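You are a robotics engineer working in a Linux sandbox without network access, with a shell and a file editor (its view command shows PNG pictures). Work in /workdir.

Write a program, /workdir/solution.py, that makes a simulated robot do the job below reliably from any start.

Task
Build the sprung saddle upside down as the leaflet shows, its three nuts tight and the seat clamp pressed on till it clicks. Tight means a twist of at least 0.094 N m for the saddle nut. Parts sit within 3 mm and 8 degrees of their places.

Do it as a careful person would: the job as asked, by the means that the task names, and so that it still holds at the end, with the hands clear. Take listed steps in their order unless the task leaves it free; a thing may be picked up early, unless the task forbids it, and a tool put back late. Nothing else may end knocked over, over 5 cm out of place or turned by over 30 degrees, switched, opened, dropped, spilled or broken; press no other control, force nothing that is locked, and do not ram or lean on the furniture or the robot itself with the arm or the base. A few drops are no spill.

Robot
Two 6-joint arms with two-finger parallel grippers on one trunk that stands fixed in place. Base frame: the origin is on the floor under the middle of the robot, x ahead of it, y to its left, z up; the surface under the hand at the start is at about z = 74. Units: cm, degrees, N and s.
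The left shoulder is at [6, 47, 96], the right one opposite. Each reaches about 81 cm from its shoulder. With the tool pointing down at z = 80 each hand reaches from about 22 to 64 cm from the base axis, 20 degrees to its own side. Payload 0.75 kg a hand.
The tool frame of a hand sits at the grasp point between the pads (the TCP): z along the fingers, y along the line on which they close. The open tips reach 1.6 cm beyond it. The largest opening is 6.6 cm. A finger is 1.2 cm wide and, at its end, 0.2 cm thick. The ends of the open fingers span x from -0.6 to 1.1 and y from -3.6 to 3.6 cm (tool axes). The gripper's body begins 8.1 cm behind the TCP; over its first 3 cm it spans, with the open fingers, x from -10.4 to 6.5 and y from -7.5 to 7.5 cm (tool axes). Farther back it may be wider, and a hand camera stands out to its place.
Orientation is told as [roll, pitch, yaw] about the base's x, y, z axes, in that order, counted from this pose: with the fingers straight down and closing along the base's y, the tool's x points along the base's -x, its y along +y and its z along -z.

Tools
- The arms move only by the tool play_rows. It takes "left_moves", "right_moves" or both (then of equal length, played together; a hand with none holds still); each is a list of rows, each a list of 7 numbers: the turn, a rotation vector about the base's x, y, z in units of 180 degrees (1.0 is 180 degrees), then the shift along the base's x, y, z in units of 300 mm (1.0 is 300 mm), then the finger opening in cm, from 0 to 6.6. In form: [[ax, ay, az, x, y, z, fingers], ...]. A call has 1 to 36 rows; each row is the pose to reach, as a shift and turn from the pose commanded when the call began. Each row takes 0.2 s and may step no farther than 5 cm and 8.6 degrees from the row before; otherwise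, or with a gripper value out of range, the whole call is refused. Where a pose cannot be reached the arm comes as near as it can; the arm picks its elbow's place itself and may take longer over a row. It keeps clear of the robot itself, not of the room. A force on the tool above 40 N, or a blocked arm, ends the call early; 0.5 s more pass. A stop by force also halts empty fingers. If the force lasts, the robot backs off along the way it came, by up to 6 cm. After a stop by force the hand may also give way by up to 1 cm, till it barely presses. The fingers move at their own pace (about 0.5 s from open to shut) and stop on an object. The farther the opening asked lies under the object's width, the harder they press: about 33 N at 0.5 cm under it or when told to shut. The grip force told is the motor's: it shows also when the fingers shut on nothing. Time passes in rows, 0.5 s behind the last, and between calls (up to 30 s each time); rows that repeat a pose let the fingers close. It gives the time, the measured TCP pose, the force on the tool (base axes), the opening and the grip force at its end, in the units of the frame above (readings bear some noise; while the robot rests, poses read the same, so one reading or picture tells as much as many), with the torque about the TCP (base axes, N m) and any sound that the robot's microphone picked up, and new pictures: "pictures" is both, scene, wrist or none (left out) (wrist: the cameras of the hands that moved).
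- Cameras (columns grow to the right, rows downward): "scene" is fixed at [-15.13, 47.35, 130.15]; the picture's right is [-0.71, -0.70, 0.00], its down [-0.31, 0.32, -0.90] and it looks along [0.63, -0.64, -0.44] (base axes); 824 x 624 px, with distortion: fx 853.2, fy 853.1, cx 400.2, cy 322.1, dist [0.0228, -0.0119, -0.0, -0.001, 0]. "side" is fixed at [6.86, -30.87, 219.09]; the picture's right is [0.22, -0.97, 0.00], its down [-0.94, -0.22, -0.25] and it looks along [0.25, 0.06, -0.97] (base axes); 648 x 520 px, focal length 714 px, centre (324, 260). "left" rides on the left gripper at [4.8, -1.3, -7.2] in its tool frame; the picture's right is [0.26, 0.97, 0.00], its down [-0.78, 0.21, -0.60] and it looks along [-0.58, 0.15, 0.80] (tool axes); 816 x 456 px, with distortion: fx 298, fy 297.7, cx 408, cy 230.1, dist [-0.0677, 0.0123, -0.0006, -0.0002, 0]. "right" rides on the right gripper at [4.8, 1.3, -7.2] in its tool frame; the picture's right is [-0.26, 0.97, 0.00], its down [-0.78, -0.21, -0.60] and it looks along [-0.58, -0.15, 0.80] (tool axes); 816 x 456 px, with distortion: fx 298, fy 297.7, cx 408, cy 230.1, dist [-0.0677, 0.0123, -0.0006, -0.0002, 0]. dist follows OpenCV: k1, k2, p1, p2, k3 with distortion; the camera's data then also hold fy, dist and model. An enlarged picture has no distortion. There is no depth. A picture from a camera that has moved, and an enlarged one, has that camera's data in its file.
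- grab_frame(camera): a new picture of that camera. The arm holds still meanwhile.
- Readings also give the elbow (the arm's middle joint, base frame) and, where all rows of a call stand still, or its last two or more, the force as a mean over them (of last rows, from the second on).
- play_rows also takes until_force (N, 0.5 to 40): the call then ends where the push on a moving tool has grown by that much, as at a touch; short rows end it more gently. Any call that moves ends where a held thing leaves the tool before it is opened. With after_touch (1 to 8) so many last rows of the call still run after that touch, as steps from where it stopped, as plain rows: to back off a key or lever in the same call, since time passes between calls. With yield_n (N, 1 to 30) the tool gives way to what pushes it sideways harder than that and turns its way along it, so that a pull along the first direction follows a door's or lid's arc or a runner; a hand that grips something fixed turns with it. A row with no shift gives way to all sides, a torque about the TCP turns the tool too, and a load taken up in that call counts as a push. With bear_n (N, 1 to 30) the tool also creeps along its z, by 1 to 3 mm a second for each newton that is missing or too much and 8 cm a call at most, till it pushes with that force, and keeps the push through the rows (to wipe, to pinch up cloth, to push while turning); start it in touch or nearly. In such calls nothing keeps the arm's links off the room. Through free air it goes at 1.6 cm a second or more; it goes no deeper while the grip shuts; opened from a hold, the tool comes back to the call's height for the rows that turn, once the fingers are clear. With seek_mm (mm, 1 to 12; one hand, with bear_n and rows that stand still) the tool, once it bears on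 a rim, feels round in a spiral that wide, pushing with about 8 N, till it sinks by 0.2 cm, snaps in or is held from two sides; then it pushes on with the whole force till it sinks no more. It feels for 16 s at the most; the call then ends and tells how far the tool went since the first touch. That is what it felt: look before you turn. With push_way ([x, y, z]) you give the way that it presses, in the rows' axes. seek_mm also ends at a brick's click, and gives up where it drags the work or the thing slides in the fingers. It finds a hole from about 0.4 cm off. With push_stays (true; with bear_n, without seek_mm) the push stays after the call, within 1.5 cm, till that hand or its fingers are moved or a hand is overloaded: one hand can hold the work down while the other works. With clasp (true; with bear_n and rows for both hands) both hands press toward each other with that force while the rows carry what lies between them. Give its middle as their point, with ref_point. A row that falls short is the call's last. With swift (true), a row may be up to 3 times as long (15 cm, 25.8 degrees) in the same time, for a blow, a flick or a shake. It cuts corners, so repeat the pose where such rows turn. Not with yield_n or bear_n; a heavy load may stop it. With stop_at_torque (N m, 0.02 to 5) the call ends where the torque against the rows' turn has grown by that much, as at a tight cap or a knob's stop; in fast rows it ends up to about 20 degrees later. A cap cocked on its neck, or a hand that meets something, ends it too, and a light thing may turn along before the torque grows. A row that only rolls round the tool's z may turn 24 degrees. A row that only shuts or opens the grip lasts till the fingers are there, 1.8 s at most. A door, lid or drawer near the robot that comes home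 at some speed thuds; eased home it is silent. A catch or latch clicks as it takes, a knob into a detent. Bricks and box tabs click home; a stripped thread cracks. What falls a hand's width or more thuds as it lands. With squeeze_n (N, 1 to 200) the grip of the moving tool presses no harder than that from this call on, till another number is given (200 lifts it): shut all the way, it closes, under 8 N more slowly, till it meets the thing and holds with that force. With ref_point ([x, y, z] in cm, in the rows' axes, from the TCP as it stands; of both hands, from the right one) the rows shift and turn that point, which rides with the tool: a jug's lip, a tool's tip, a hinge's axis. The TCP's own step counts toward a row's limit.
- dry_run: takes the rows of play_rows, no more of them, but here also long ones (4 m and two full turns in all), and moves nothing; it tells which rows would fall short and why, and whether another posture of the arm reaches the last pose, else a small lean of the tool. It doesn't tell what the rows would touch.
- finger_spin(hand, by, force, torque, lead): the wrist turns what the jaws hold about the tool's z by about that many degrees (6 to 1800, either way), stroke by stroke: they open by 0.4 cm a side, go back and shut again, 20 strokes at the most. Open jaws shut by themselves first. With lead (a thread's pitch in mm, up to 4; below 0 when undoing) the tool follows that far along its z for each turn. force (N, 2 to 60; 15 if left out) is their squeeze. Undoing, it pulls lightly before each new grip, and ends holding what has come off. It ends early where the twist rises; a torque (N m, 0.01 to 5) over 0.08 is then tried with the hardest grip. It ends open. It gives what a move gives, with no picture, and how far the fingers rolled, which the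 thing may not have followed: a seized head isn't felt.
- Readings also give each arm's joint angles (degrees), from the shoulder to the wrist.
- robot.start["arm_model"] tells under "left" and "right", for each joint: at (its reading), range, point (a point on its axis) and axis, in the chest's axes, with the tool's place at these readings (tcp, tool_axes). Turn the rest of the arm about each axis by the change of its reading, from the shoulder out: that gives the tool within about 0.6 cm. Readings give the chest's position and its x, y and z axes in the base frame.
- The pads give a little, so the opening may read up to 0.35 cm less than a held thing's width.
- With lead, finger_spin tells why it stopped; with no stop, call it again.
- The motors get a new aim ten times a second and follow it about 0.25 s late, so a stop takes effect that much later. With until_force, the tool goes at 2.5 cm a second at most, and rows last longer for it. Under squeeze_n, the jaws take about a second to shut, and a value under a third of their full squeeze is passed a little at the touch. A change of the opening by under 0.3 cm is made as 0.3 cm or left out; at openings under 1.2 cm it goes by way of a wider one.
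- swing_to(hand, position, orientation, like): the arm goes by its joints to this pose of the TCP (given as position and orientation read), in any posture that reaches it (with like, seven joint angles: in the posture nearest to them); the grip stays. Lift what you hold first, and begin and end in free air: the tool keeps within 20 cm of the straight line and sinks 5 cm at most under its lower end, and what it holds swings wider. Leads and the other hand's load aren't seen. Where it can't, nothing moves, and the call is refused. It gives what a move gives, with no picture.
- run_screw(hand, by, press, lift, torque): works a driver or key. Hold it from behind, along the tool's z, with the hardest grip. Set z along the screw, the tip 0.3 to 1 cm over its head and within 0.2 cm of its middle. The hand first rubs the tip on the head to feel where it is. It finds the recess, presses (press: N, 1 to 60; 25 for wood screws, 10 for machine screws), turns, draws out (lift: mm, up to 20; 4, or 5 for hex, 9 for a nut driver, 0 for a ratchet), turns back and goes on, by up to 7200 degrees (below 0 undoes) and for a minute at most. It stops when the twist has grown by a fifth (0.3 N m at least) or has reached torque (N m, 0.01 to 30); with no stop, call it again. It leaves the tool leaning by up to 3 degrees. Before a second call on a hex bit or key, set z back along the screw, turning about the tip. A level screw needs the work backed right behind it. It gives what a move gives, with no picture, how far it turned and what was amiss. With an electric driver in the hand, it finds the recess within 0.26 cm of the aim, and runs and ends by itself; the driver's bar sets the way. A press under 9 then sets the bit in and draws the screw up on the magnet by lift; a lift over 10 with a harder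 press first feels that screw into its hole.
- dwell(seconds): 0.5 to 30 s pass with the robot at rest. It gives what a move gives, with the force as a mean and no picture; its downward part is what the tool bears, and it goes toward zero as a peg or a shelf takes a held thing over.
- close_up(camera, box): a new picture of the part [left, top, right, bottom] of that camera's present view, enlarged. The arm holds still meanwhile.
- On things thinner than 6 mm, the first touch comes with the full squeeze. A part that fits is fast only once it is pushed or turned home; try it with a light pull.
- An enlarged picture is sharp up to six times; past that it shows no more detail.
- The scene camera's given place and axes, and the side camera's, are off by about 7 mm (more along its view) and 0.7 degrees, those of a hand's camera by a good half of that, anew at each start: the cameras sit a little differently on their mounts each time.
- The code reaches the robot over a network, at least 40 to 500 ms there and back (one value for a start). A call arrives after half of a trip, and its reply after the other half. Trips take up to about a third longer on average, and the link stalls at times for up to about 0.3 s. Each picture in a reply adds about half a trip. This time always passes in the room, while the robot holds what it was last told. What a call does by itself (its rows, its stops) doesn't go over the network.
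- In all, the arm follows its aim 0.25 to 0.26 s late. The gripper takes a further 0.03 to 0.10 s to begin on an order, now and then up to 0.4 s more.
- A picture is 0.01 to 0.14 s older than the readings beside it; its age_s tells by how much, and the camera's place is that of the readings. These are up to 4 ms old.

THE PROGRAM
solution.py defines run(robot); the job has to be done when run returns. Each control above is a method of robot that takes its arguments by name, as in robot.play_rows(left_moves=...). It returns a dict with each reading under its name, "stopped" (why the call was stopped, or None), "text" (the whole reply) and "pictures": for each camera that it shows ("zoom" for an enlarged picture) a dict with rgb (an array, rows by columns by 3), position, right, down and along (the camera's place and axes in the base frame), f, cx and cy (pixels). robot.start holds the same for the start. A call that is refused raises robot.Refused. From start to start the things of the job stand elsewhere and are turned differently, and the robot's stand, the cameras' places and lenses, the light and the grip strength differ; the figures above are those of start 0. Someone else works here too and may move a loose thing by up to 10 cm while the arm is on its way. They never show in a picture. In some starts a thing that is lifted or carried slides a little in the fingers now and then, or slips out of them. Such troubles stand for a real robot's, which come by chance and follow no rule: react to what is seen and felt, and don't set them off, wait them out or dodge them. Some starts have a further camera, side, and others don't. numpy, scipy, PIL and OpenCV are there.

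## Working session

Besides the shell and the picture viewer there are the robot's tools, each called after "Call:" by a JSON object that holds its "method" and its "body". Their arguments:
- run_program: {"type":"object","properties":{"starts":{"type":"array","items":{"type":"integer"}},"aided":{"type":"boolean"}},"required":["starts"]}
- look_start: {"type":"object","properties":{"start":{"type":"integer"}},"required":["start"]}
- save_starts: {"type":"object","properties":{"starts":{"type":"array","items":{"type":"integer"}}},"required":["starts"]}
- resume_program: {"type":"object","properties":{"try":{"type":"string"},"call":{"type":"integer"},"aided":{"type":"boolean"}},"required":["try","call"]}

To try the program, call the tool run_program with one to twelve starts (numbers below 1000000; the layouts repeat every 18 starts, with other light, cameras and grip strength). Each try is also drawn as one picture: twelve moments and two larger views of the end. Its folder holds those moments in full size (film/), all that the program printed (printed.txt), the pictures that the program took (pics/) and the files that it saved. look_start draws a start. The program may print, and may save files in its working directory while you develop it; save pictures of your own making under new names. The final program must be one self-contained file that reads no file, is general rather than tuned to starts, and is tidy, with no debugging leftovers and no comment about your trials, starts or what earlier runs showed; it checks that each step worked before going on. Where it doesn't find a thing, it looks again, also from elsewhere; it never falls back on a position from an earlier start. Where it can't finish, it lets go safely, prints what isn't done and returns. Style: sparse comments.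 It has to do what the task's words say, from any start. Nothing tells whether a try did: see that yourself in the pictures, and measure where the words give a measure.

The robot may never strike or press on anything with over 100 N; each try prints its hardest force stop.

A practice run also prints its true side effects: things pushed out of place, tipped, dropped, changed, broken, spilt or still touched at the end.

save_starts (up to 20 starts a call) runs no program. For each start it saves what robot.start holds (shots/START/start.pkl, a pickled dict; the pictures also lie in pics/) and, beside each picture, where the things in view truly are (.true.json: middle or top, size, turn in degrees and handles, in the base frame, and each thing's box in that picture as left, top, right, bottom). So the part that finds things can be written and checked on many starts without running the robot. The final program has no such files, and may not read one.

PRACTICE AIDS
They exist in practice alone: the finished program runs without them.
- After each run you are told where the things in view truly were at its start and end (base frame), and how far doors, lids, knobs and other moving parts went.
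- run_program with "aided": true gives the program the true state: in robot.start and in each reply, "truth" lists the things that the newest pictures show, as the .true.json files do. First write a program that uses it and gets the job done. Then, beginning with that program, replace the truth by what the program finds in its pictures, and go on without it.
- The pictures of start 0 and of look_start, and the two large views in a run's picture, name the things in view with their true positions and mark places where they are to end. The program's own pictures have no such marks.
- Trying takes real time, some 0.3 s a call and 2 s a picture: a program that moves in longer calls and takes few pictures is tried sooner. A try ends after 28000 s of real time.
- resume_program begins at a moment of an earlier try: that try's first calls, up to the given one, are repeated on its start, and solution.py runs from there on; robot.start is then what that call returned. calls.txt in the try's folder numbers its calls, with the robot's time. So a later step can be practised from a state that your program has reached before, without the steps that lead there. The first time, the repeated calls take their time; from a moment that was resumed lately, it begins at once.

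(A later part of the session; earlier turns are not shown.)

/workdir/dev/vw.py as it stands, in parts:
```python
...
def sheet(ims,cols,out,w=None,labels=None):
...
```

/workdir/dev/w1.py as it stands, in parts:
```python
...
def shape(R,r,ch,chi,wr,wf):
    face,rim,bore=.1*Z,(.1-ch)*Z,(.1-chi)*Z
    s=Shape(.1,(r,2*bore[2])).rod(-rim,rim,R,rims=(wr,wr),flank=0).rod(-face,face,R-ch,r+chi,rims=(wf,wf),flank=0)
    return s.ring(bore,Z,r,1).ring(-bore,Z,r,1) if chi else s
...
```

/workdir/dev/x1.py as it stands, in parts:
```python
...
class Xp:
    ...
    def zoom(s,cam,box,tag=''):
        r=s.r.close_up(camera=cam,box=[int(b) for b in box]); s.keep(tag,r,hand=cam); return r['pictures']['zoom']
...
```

```bash
cd /workdir && cat src/h_job.py
```

```text
# ---------------------------------------------------------------- looking, taking and putting

AREA = np.array([[-21.0, -44], [25, 48]])


class Worker:
    def __init__(self, robot):
        self.robot, self.site = robot, Site()
        self.left, self.right = self.arms = [Arm(robot, side) for side in ("left", "right")]
        self.working, self.eyes = None, []

    # -- getting about

    def relief(self, arm):
        return self.site.relief(arm.held, unseen=True)

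    def park(self, arm):
        home = inverse(inv(arm.shoulder) @ pose((28, 48 * arm.sign, 106), DOWN))
        arm.follow(route(arm, self.relief(arm), home, arm.opening), learn=False)
        self.working = None

    def engage(self, arm):
        """Gets the other arm out of this one's way."""
        if self.working not in (None, arm):
            self.park(self.working)
        self.working = arm

    def travel(self, arm, hand, opening=None):
        self.engage(arm)
        path = route(arm, self.relief(arm), arm.joints(hand), max(arm.opening, opening or 0))
        arm.follow(path, opening=opening, learn=False)

    def settle(self, arm, hand, points, across=0.05, height=0.15, tries=8):
        """Brings the hand to a pose, and tells whether the given points of it came within the tolerances."""
        points = np.atleast_2d(points)
        targets = carry(hand, points)
        for k in range(tries + 1):
            miss = carry(arm.hand(), points) - targets
            level, off = k and abs(miss[:, 2].mean()) < height, norm(miss[:, :2], axis=1).max()
            if level and off < across or k == tries:
                break
            if level and off < 0.25:
                arm.trim_wrist(points, targets)
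            else:
                arm.glide(hand)
        if off > 0.35 + across or abs(miss[:, 2].mean()) > 0.45 + height:
            raise Trouble(f"the {arm.side} hand does not get to its place")
        return level and off < 1.5 * across

    # -- finding things

    def find_board(self, arm):
        site = self.site
        if site.robot is not None:
            arm.base = site.robot @ arm.shoulder
        for x, y, yaw in ((28, 14, 0), (26, 28, 0), (30, -2, 0), (34, 10, 40), (34, 10, -40)):
            if site.robot is None:
                self.travel(arm, pose((x, y * arm.sign, 104)) @ spin(Z, yaw) @ pose(R=DOWN))
            else:
                self.look_round(arm, grid((-10, 0, 10), (-10, 0, 10, 20), [PLATE]), 106, 1, register=False)
            if arm.mount is arm.drawn_mount:
                arm.find_mount()
            view = arm.view()
            if site.find_board(arm, view):
                return view
        raise Trouble("the saddle is nowhere to be seen")

    def look_round(self, arm, spots, height, count, need=None, register=True):
        """Looks at the spots from so many new places; need tells how much each spot still wants looking at."""
        need = np.ones(len(spots)) if need is None else need
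        hands, seen = outlooks(arm, self.relief(arm), spots, height)
        eyes, views = (hands @ arm.mount)[:, :3, 3], []
        for _ in range(count):
            worth = seen @ need / (1 + 0.05 * posture_cost(arm, hands) + 0.05 * norm(arm.joints(hands) - arm.q, axis=1))
            for eye in self.eyes[-8:]:
                worth *= np.where(norm(eyes - eye, axis=1) < 5, 0.2, 1)
            if worth.any():
                k = worth.argmax()
                self.travel(arm, hands[k], WIDE)
                self.eyes.append(eyes[k])
                need *= 1 - 0.6 * seen[k]
                views += self.site.look(arm) if register else []
        return views

    def survey(self, arms, low, high, height, count):
        spots = grid(*(np.arange(a, b + 1, 4) for a, b in zip(low, high)), [76])
        need = np.ones(len(spots))
        return [view for arm in arms for view in self.look_round(arm, spots, height, count, need)]

    def take_stock(self):
        for arm in self.arms:
            arm.rebase()
        self.park(self.left)
        spots = grid(*(np.arange(a, b + 1, 4) for a, b in AREA.T), [76])
        views = []
        for arm in (self.right, self.left):
            views.append(self.find_board(arm))
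            own = (spots[:, 1] - 5) * arm.sign > -4
            views += self.look_round(arm, spots[own], 103, 5)
        self.site.find_leaflet(views)
        self.find_parts(views, *AREA)

    def arms_for(self, place):
        return sorted(self.arms, key=lambda arm: norm(arm.base[:3, 3] - place) - 8 * (arm is self.working))

    def find_parts(self, views, low, high):
        """Searches the pictures, and has a closer look at each doubtful find."""
        site, wrong = self.site, []
        for part in site.find_parts(views, low, high):
            if site.accepts(part) and wrong.count(part.kind) < 4:
                arm = self.arms_for(part.place)[0]
                self.look_round(arm, part.place[None], 95, 1, register=False)
                site.parts.append(part)
                if self.measure(arm, part) < 0.4:
                    site.parts.remove(part)
                    site.mistaken.append((part.kind, part.place))
                    wrong.append(part.kind)

    def search(self):
        """Looks for what is missing: round where it was last seen, then everywhere from several heights."""
        site = self.site
        rounds = [(self.arms[::-1] if self.working is self.right else self.arms, *AREA, z, 5) for z in (100, 106)]
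        if site.last_lost is not None:
            low, high = (np.clip(site.last_lost[:2] + reach, *AREA) for reach in (-13, 13))
            rounds.insert(0, (self.arms_for(site.last_lost)[:1], low, high, 99, 4))
        for arms, low, high, height, count in rounds:
            if site.leaflet is None or any(map(site.missing, KINDS)):
                views = self.survey(arms, low, high, height, count)
                if site.leaflet is None:
                    site.find_leaflet(views)
                self.find_parts(views, low, high)

    def lose(self, part, why):
        self.site.lose(part)
        raise Trouble(f"the {part.kind.name} {why}")

    # -- measuring from close by

    def measure(self, arm, part):
        """Fits a loose part to new pictures, and tells how well it matches."""
        whole, close = self.site.look(arm, part, 2.5)
        kind, believed = part.kind, part.T

        def fit_from(T, free=False, roughly_first=True):
            part.T = T
            if roughly_first:
                self.site.refit(part, [whole], (3, 3, 10), (0.6, 0.6, 0.4 if free else 0.15))
            rest = part.T if free else at_rest(part)
            level, part.T = rest is not part.T, rest
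            tilt, rise = (0.3, 0.03) if level else (2, 0.3 if free else 0.1)
            score = self.site.refit(part, [close], (tilt, tilt, 5), (0.2, 0.2, rise), (10, 6, 4, 3))
            mere_line = kind in (WASHER, CUSHION) and abs(unit(part.place - close.eye) @ part.T[:3, 2]) < 0.25
            score += 0.04 * level - 0.08 * free - 0.15 * part.on_edge - 0.4 * mere_line
            score -= 0.04 * max(norm(part.place - carry(believed, kind.middle)) - 0.5, 0)
            found, part.T = part.T, believed
            return score, found

        rests, rolls = rests_near(part, 35, 0.6), {NUT: (0, 20, 40), CLAMP: (0, 9, -9)}.get(kind, [0])
        tries = [fit_from(T) for T in [believed] + [rest @ spin(Z, roll) for rest in rests for roll in rolls]]
        if max(map(score_of, tries)) < 0.54:
            close.screens = close.fingers if part.in_pan else close.screens
            scan, steps = Scan(close, 6), np.arange(-1.5, 1.6, 0.1)
            turned = [nudged(believed, np.r_[yaw * DEG * Z, 0 * Z], part.place) for yaw in range(-24, 25, 6)]
            for postures in (turned + rests, askew(part)):
                found = best_places([scan], kind.shape, postures, grid(steps, steps, [0]), 80)
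                tries += [fit_from(T, free) for _, T in found[:3] for free in (False, True)]
                tries += [fit_from(T, roughly_first=False) for _, T in found[:2]]
        score, T = max(tries, key=score_of)
        part.T = T if score > 0.32 else believed
        return score

    def sight(self, arm, part):
        if self.measure(arm, part) <= 0.32:
            self.lose(part, "is not where it was")

    def feel_grip(self, arm, least=0.2):
        """Measures how the held part sits between the fingers."""
        part, kind = arm.held, arm.held.kind
        if not arm.has(kind):
            raise Trouble(f"the {kind.name} has slipped")
        whole, close = views = self.site.look(arm, part, 1.5)
        hand = arm.hand()
        axes, pad = hand[:3, :3], carry(hand, kind.pad)
        whole.screens = close.screens = close.fingers + self.site.nest[1:]

        def fit_from(T, reaches=(8, 5, 3, 3)):
            aside = carry(inv(hand) @ T, kind.spot)[1]
            T = shifted(T, (np.clip(aside, -0.05, 0.05) - aside) * axes[:, 1])
            fit = Fit([(close, [(kind.shape, T)])], pad, stiffness((2, 6, 2), (0.2, 0.04, 0.2), axes), reaches)
            beyond = carry(inv(hand) @ fit.move @ T, kind.spot)[2] - TIP - 0.35
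            return fit.score - (kind is not FRAME) * max(beyond, 0), fit.move @ T

        def pitched(T, degrees, pivot):
            return nudged(T, np.r_[axes[:, 1] * degrees * DEG, 0 * Z], pivot)

        def climb(T):
            top = max((fit_from(T), fit_from(T, (20, 12, 7, 4, 3))), key=score_of)
            for _ in range(4):
                spot = carry(top[1], kind.spot)
                others = [shifted(top[1], 0.1 * sign * axes[:, k]) for k in (0, 2) for sign in (1, -1)]
                others += [shifted(pitched(top[1], degrees, spot), depth * unit(spot - close.eye))
                           for degrees in (0, 8, -8) for depth in (0, 0.25, -0.25)]
                new = max(map(fit_from, others), key=score_of)
                if new[0] < top[0] + 0.015:
                    break
                top = new
            return top

        tries = [climb(part.T)]
        if tries[0][0] < 0.6:
            postures = [pitched(part.T, degrees, pad) for degrees in range(-54, 55, 6)]
            slides = grid(np.arange(-1.2, 1.3, 0.08), [0], np.arange(-0.8, 1.3, 0.08)) @ axes.T
            tries += [climb(T) for _, T in best_places([Scan(close, 5)], kind.shape, postures, slides, 80)[:3]]
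        score, T = max(tries, key=lambda entry: entry[0] + 0.03 * (entry is tries[0]))
        if score < least:
            raise Trouble(f"it cannot be seen how the {kind.name} sits in the fingers")
        if score > 0.2:
            part.T, arm.grip = T, inv(hand) @ T
        return score, views

    # -- taking and putting

    def pick(self, arm, part, hand, grip):
        kind, place, way = part.kind, part.place, hand[:3, 2]
        self.travel(arm, shifted(hand, 3.5 * Z), kind.gap)
        self.sight(arm, part)
        hand = nearest(part.T @ kind.turns @ grip, hand)
        if norm(part.place - place) > 0.6 or angle(hand[:3, 2], way) > 15:
            raise Trouble(f"the {kind.name} lies otherwise than it seemed")
        part.T = hand @ inv(grip)
        room = hand_room(self.site.relief(part), hand, kind.gap, 0)[0] if kind.sink else 1
        self.settle(arm, shifted(hand, 1.2 * Z), kind.pad, 0.2, 0.4)
        if room > kind.sink:
            self.settle(arm, shifted(hand, -kind.sink * Z), kind.pad, 0.07)
        else:
            # A leaning hand slides forward as it presses on the floor.
            hand = shifted(hand, -0.45 * hand[:3, 2] * [1, 1, 0] * (kind is WASHER))
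            self.settle(arm, shifted(hand, 0.2 * Z), kind.pad, 0.07)
            arm.glide(shifted(hand, -kind.sink * Z), learn=False)
        arm.set_fingers(0.0, squeeze_n=kind.squeeze)
        arm.play([arm.aim] * 3)
        if not arm.has(kind):
            part.misses += 1
            if part.misses % 3 == 0:
                self.site.lose(part)
            raise Trouble(f"the fingers missed the {kind.name}")
        arm.held, arm.grip = part, inv(arm.hand()) @ part.T
        arm.grip[1, 3] -= carry(arm.grip, kind.spot)[1]
        rise = max(3, 1 - self.site.relief(part).room(part.skin, 0) * part.in_pan)
        arm.glide(shifted(arm.hand(), rise * Z), learn=False)
        self.feel_grip(arm)

    def aligned(self, arm, hand, T, level=True):
        """The hand pose next to the given one that puts the held part at T, or unless level only at its place."""
        kind = arm.held.kind
        if kind.sides <= 2:
            return nearest(T @ kind.turns @ inv(arm.grip), hand)
        R = (hand @ arm.grip)[:3, :3]
        if level:
            R = swing(R[:, 2], T[:3, 2] * np.sign(R[:, 2] @ T[:3, 2])) @ R
        return pose(T[:3, 3], R) @ inv(arm.grip)

    def hand_for(self, arm, stand, slant=0):
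        """The best hand pose that brings the held part to the stand, or None. It may stay tilted by the slant."""
        kind, pad = arm.held.kind, pose(arm.held.kind.pad)
        hands = stand.T @ stand.turns @ inv(arm.grip) @ pad @ spin(Y, slant) @ inv(pad)
        under = carry(stand.T, kind.corners)[:, 2].min() - carry(hands[0] @ arm.grip, kind.corners)[:, 2].min()
        hands = shifted(hands, (max(under, 0) if slant else 0) * Z)
        hands = np.vstack([shifted(hands, rise * Z) for rise in (0, 0.2, 0.45)])
        costs = hand_costs(arm, self.site.relief(arm.held), hands, kind.gap, stand.rise, 0.15)
        costs += np.repeat([0, 1.5, 4], len(stand.turns))
        usable = [hands[k] for k in np.argsort(costs)[:12] if costs[k] < np.inf]
        return next(filter(arm.clears_robot, usable), None)

    def let_go(self, arm, rise):
        part, arm.held = arm.held, None
        part.T = arm.hand() @ arm.grip
        arm.set_fingers(part.kind.gap)
        arm.glide(shifted(arm.hand(), rise * Z), learn=False)

    def set_down(self, arm, stand=None):
        """Puts the held part down at the stand, or else wherever it can be taken up well."""
        part, kind = arm.held, arm.held.kind
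        hand = stand and self.hand_for(arm, stand)
        if hand is None:
            stands = sorted(relay_stands(self.arms, self.site.relief(part), kind), key=lambda s: s.costs.min())
            hands = (self.hand_for(arm, s, slant) for slant in (0, 15, -15, 30, -30, 50, -50) for s in stands)
            hand = next((hand for hand in hands if hand is not None), None)
        if hand is None:
            raise Trouble(f"there is no place to put the {kind.name} down")
        T = hand @ arm.grip
        self.travel(arm, shifted(hand, 2.5 * Z))
        self.feel_grip(arm, -np.inf)
        hand = self.aligned(arm, hand, T)
        self.settle(arm, shifted(hand, 0.8 * Z), arm.grip[:3, 3], 0.4, 0.4)
        self.settle(arm, hand, arm.grip[:3, 3], 0.3, 0.12, tries=4)
        self.let_go(arm, 3.5)
        part.T = at_rest(part, 55 if kind.flat else 10, 1.5)
        self.sight(arm, part)

    def topple(self, nut):
        """Pushes over a nut that stands on edge."""
        ways = np.outer((1.6, -1.6), unit(nut.T[:3, 2] * [1, 1, 0]))
        stands = [Stand(self.arms, self.site.relief(), NUT, pose(nut.place + 0.3 * Z - way), ANY_WAY) for way in ways]
        costs = np.array([stand.costs for stand in stands])
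        side, k, grip, heading = np.unravel_index(costs.argmin(), costs.shape)
        if costs.min() < np.inf:
            arm, hand = self.arms[k], stands[side].hands[grip, heading]
            self.travel(arm, shifted(hand, 3 * Z), 0.0)
            self.site.look(arm)
            self.settle(arm, hand, NUT.pad, 0.15)
            arm.glide(shifted(hand, 1.3 * ways[side]), learn=False)
        self.lose(nut, "stood on edge")

    def take(self, kind, goal):
        """Picks up a part of the kind, and tells the arm and the next stand on the way to the goal."""
        parts = [part for part in self.site.loose(kind) if part.in_pan] or self.site.loose(kind)
        if not parts:
            raise Trouble(f"a {kind.name} is nowhere to be seen")
        for part in parts:
            if part.on_edge:
                self.topple(part)
        sources = [Stand(self.arms, self.site.relief(part), kind, at_rest(part), kind.turns) for part in parts]
        relays, toll = [], 8 if kind is WASHER else 4
        for _ in range(60):
            cost, n, k, grip, stand = first_leg(sources, goal, relays, toll)
            if not relays and not cost < min(source.costs.min() for source in sources) + goal.costs.min() + 6:
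                relays = relay_stands(self.arms, self.site.relief(), kind)
                cost, n, k, grip, stand = first_leg(sources, goal, relays, toll)
            if cost == np.inf:
                break
            arm, source = self.arms[k], sources[n]
            self.engage(arm)
            ways = [(s, s.costs[k, grip].argmin()) for s in (source, stand)]
            barred = [(s, way) for s, way in ways if not arm.clears_robot(s.hands[grip, way])]
            for s, way in barred:
                s.costs[k, grip, way] = np.inf
            if not barred:
                self.pick(arm, parts[n], source.hands[grip, ways[0][1]], kind.grips[grip])
                return arm, stand
        self.lose(parts[0], "cannot be brought from where it is")

    def recover(self):
        """After a trouble: notes a lost part, and lifts the hand clear."""
        arm = self.working
        if arm is None:
            return
        if arm.held:
            arm.held.T = arm.hand() @ arm.grip
        if arm.held and not arm.has(arm.held.kind):
            self.site.lose(arm.held)
            arm.held = None
        if not arm.held:
            arm.set_fingers(min(arm.opening + 1.0, WIDE))
        relief = self.relief(arm)
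        room = relief.room(arm.held.skin, 0.4) if arm.held else hand_room(relief, arm.hand(), arm.opening, 0.4)[0]
        arm.trim[:] = 0
        arm.aim_known = False
        arm.glide(shifted(arm.hand(), np.clip(1.5 - room, 0.3, 10) * Z), learn=False)


def nearest(hands, hand):
    return hands[norm(hands[:, :3, :3] - hand[:3, :3], axis=(1, 2)).argmin()]
```

```bash
cd /workdir && for s in 1008 1010 1011 1012 1013 1017 1018 1019 1020 1022 1023 1025; do echo -n "$s: "; awk '{c[$4]++} END{for(k in c) printf "%s=%d ",k,c[k]; print ""}' runs/036_start$s/calls.txt; done; head -5 runs/036_start1011/calls.txt
```

```text
1008: swing_to=7 grab_frame=149 dry_run=43 close_up=133 play_rows=553 
1010: swing_to=6 grab_frame=158 dry_run=45 close_up=142 play_rows=642 
1011: swing_to=11 grab_frame=213 dry_run=55 close_up=197 play_rows=964 
1012: swing_to=6 grab_frame=153 dry_run=48 close_up=137 play_rows=598 
1013: swing_to=6 grab_frame=151 dry_run=48 close_up=135 play_rows=581 
1017: swing_to=6 grab_frame=171 dry_run=45 close_up=135 play_rows=566 
1018: swing_to=11 grab_frame=171 dry_run=54 close_up=155 play_rows=567 
1019: swing_to=5 grab_frame=176 dry_run=47 close_up=160 play_rows=791 
1020: swing_to=8 grab_frame=145 dry_run=47 close_up=129 play_rows=559 
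1022: swing_to=6 grab_frame=155 dry_run=45 close_up=139 play_rows=636 
1023: swing_to=8 grab_frame=149 dry_run=45 close_up=129 play_rows=572 
1025: swing_to=9 grab_frame=165 dry_run=41 close_up=149 play_rows=707 
1 0.9 s swing_to
2 2.0 s swing_to
3 4.2 s play_rows
4 6.6 s play_rows
5 8.1 s play_rows
```

```bash
cd /workdir && cat runs/036_start1011/pics/$(ls runs/036_start1011/pics | grep zoom.json | tail -1) | head -40; cat > dev/sheet.py <<'E'
import glob,cv2,numpy as np,re,sys
run,lo,hi=sys.argv[1],int(sys.argv[2]),int(sys.argv[3]); step=int(sys.argv[4]) if len(sys.argv)>4 else 1
num=lambda p:int(re.findall(r'(\d+)_zoom',p)[0])
fs=[f for f in sorted(glob.glob(f'runs/{run}/pics/*zoom.png'),key=num) if lo<=num(f)<=hi][::step]
W,H,C=320,182,5
cells=[]
for f in fs:
    im=cv2.imread(f); k=min(W/im.shape[1],H/im.shape[0]); im=cv2.resize(im,None,fx=k,fy=k,interpolation=cv2.INTER_AREA)
    c=np.zeros((H,W,3),np.uint8); c[:im.shape[0],:im.shape[1]]=im[:H,:W]
    cv2.putText(c,str(num(f)),(5,18),0,0.55,(0,255,255),2); cells.append(c)
while len(cells)%C: cells.append(np.zeros((H,W,3),np.uint8))
cv2.imwrite('/tmp/sheet.png',np.vstack([np.hstack(cells[i:i+C]) for i in range(0,len(cells),C)]))
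print(len(fs))
E
awk '$2>780 && $2<1750 && $4=="close_up"{printf "%s@%s ",$1,$2}' runs/036_start1011/calls.txt; ls runs/036_start1011/pics | grep zoom.png | sort -n | tr '\n' ' ' | sed 's/_zoom.png//g'
```

```text
{"position": [44.05, 1.56, 92.66], "right": [0.0955, 0.9671, -0.2357], "down": [0.5769, 0.1391, 0.8048], "along": [0.8113, -0.2128, -0.5447], "f": 1167.1, "cx": 308.5, "cy": 448.7, "age_s": 0.02}493@788.8 500@798.9 504@803.7 507@806.7 516@822.6 520@826.9 526@839.7 536@854.8 540@859.1 544@863.2 549@872.5 553@876.9 557@888.2 567@903.9 575@916.9 585@932.6 595@948.5 605@964.0 619@985.8 629@1001.3 637@1013.4 648@1030.8 656@1043.7 667@1060.3 675@1073.1 684@1087.2 696@1106.0 704@1118.1 716@1136.8 727@1154.4 735@1166.3 743@1180.8 746@1186.4 757@1204.1 765@1218.0 777@1237.3 794@1264.1 808@1286.7 818@1302.0 828@1317.3 838@1332.8 846@1345.8 855@1359.6 863@1372.1 875@1391.6 887@1410.1 899@1428.6 908@1442.1 917@1455.9 925@1468.9 933@1480.6 946@1502.3 949@1504.5 973@1540.7 998@1580.5 1016@1607.0 1028@1623.7 1038@1636.9 1052@1658.3 1067@1682.5 1073@1696.0 1081@1707.8 1085@1713.3 1088@1716.3 1094@1727.4 1097@1733.9 1100@1740.2 1104@1744.2 1108@1747.5 049 052 056 061 068 078 083 091 098 108 112 115 124 127 132 136 141 146 152 156 163 173 177 182 188 194 198 204 213 217 223 230 237 242 248 258 263 268 274 284 288 295 300 303 308 313 318 333 338 341 348 352 356 362 371 375 379 386 390 393 397 401 406 416 419 422 426 431 437 442 449 454 457 465 468 472 479 487 491 497 504 513 517 521 531 535 541 548 552 555 565 569 575 585 590 594 599 603 607 617 626 636 646 657 671 681 690 701 709 721 729 738 750 759 771 782 790 799 802 813 821 834 851 865 876 886 896 904 913 922 934 946 958 967 977 985 993 1006 1009 1034 1059 1078 1090 1100 1114 1129 1136 1144 1148 1151 1157 1160 1163 1167 1171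 1174 1179 1183 1186 1195 1210 1223 1235 1244 1254 1263 1272 1297 1310 1316 1325 1329 1333 1339 1342 1347 1351 1362 1371 1382 1392 1401 1410 1419 1430 1449 1455 1462 1466 1472 1477 1484 1488 1492 1496 1498 1505 
```

```bash
cd /workdir && python dev/sheet.py 036_start1011 585 1130
```

```text
53
```

View /tmp/sheet.png

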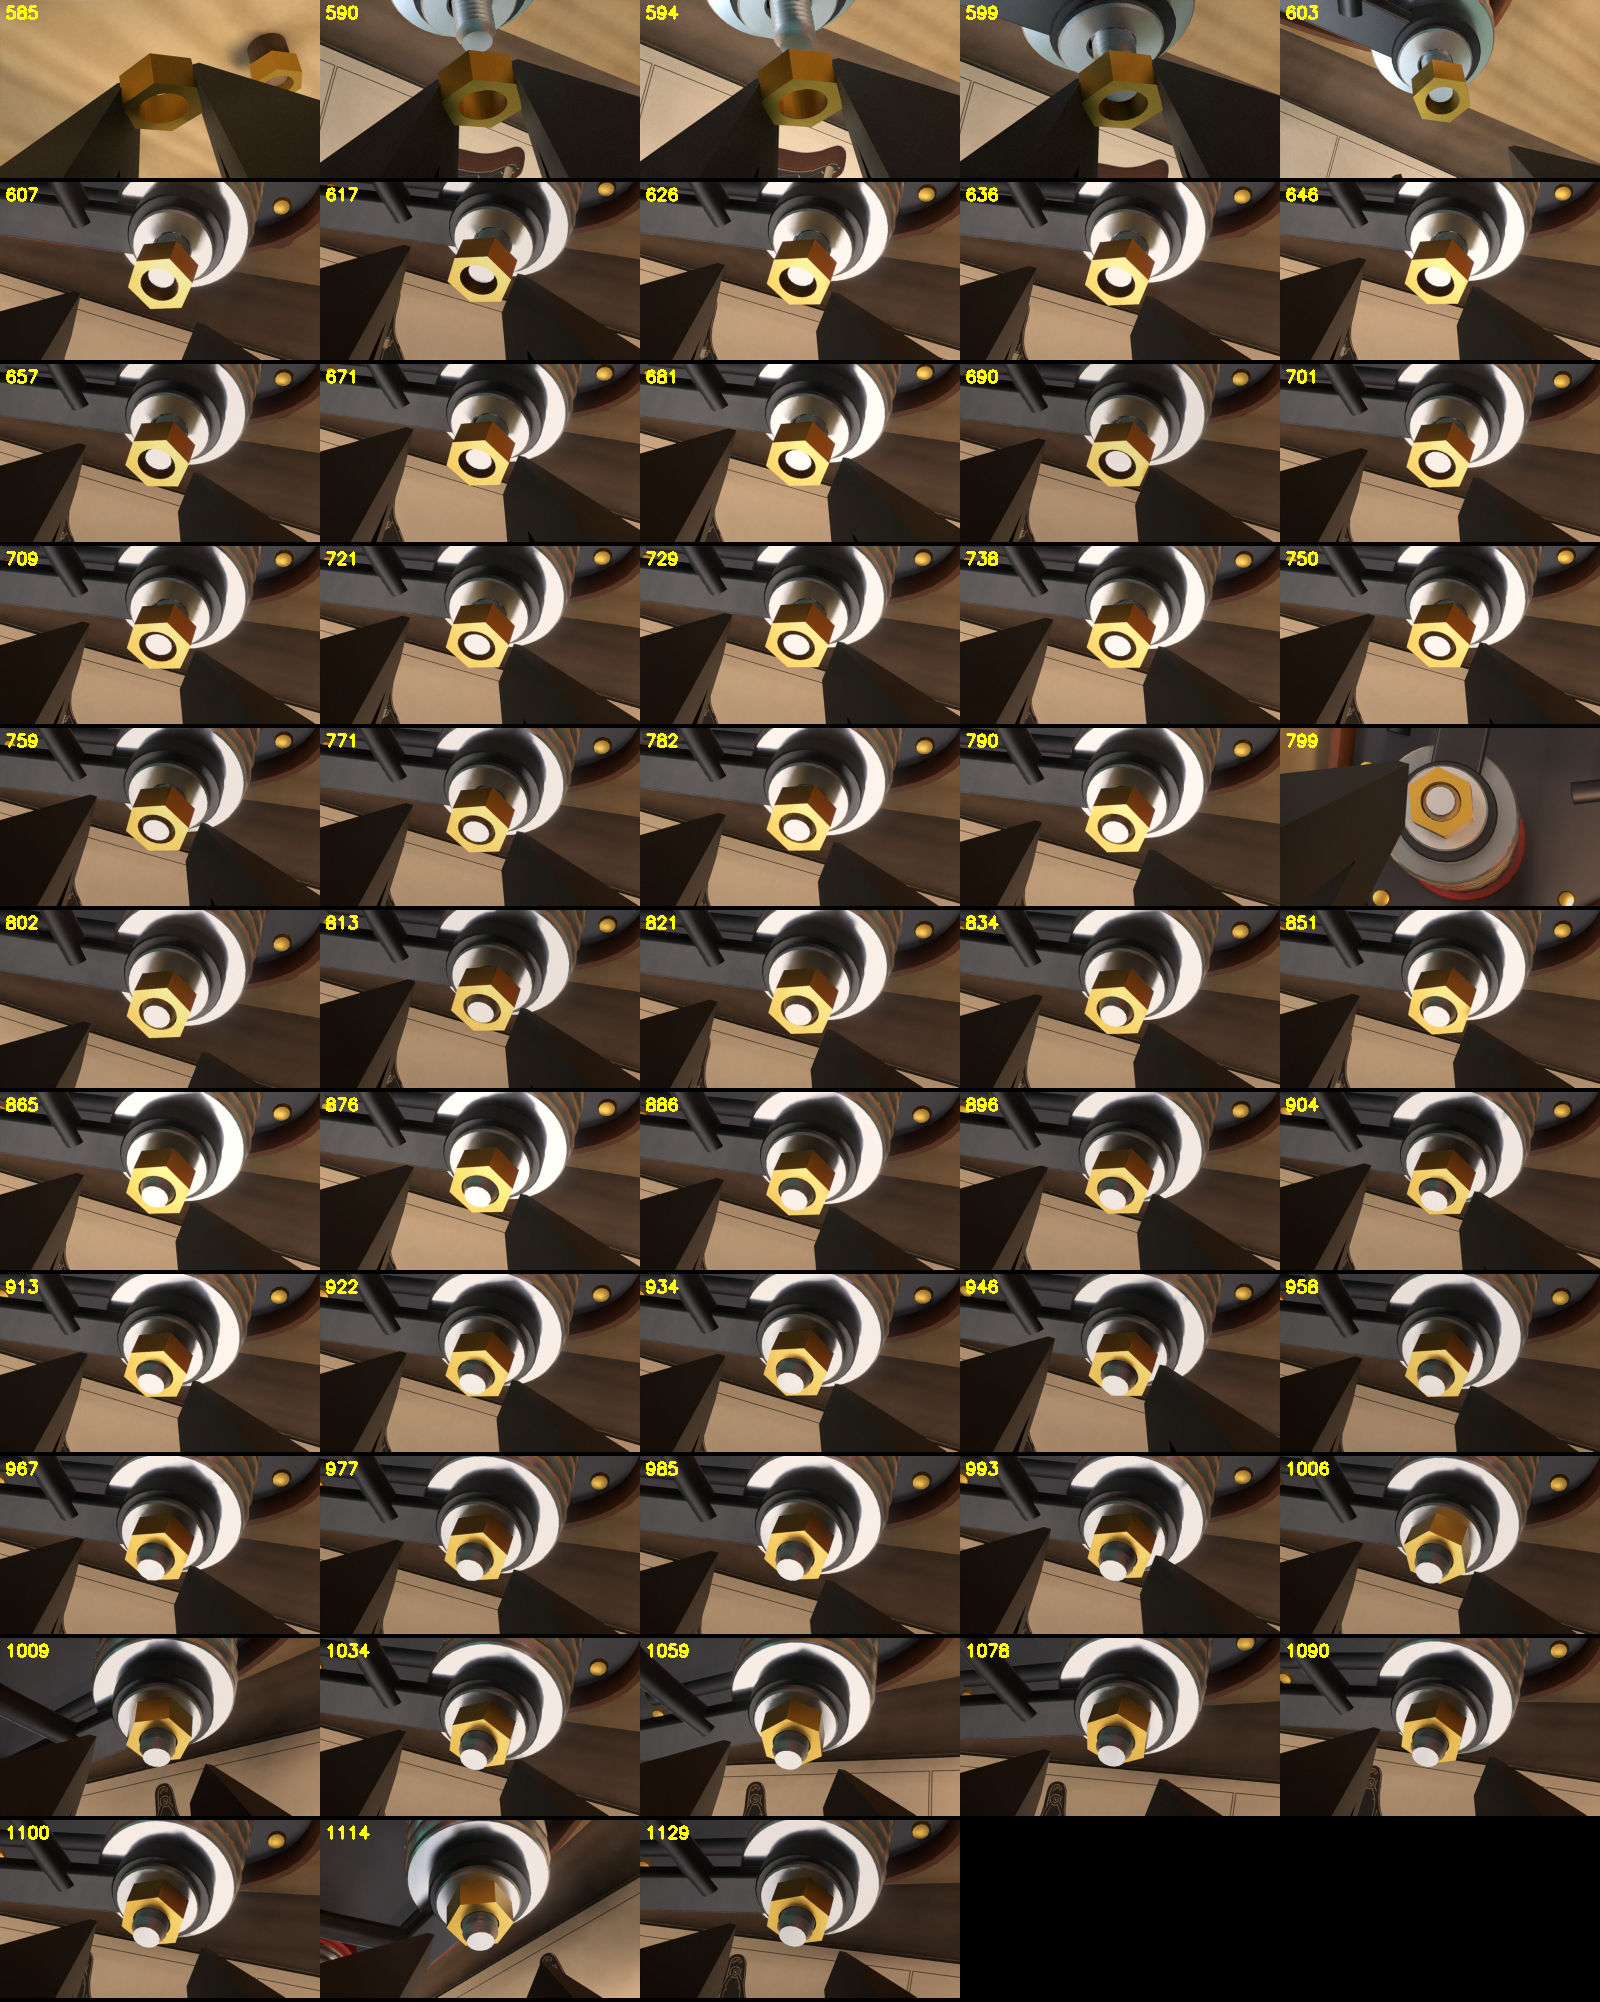

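```bash
cd /workdir && python dev/sheet.py 036_start1018 880 1020 && cp /tmp/sheet.png /tmp/s1.png && python dev/sheet.py 036_start1023 90 200 && cp /tmp/sheet.png /tmp/s2.png
```

```text
30
15
```

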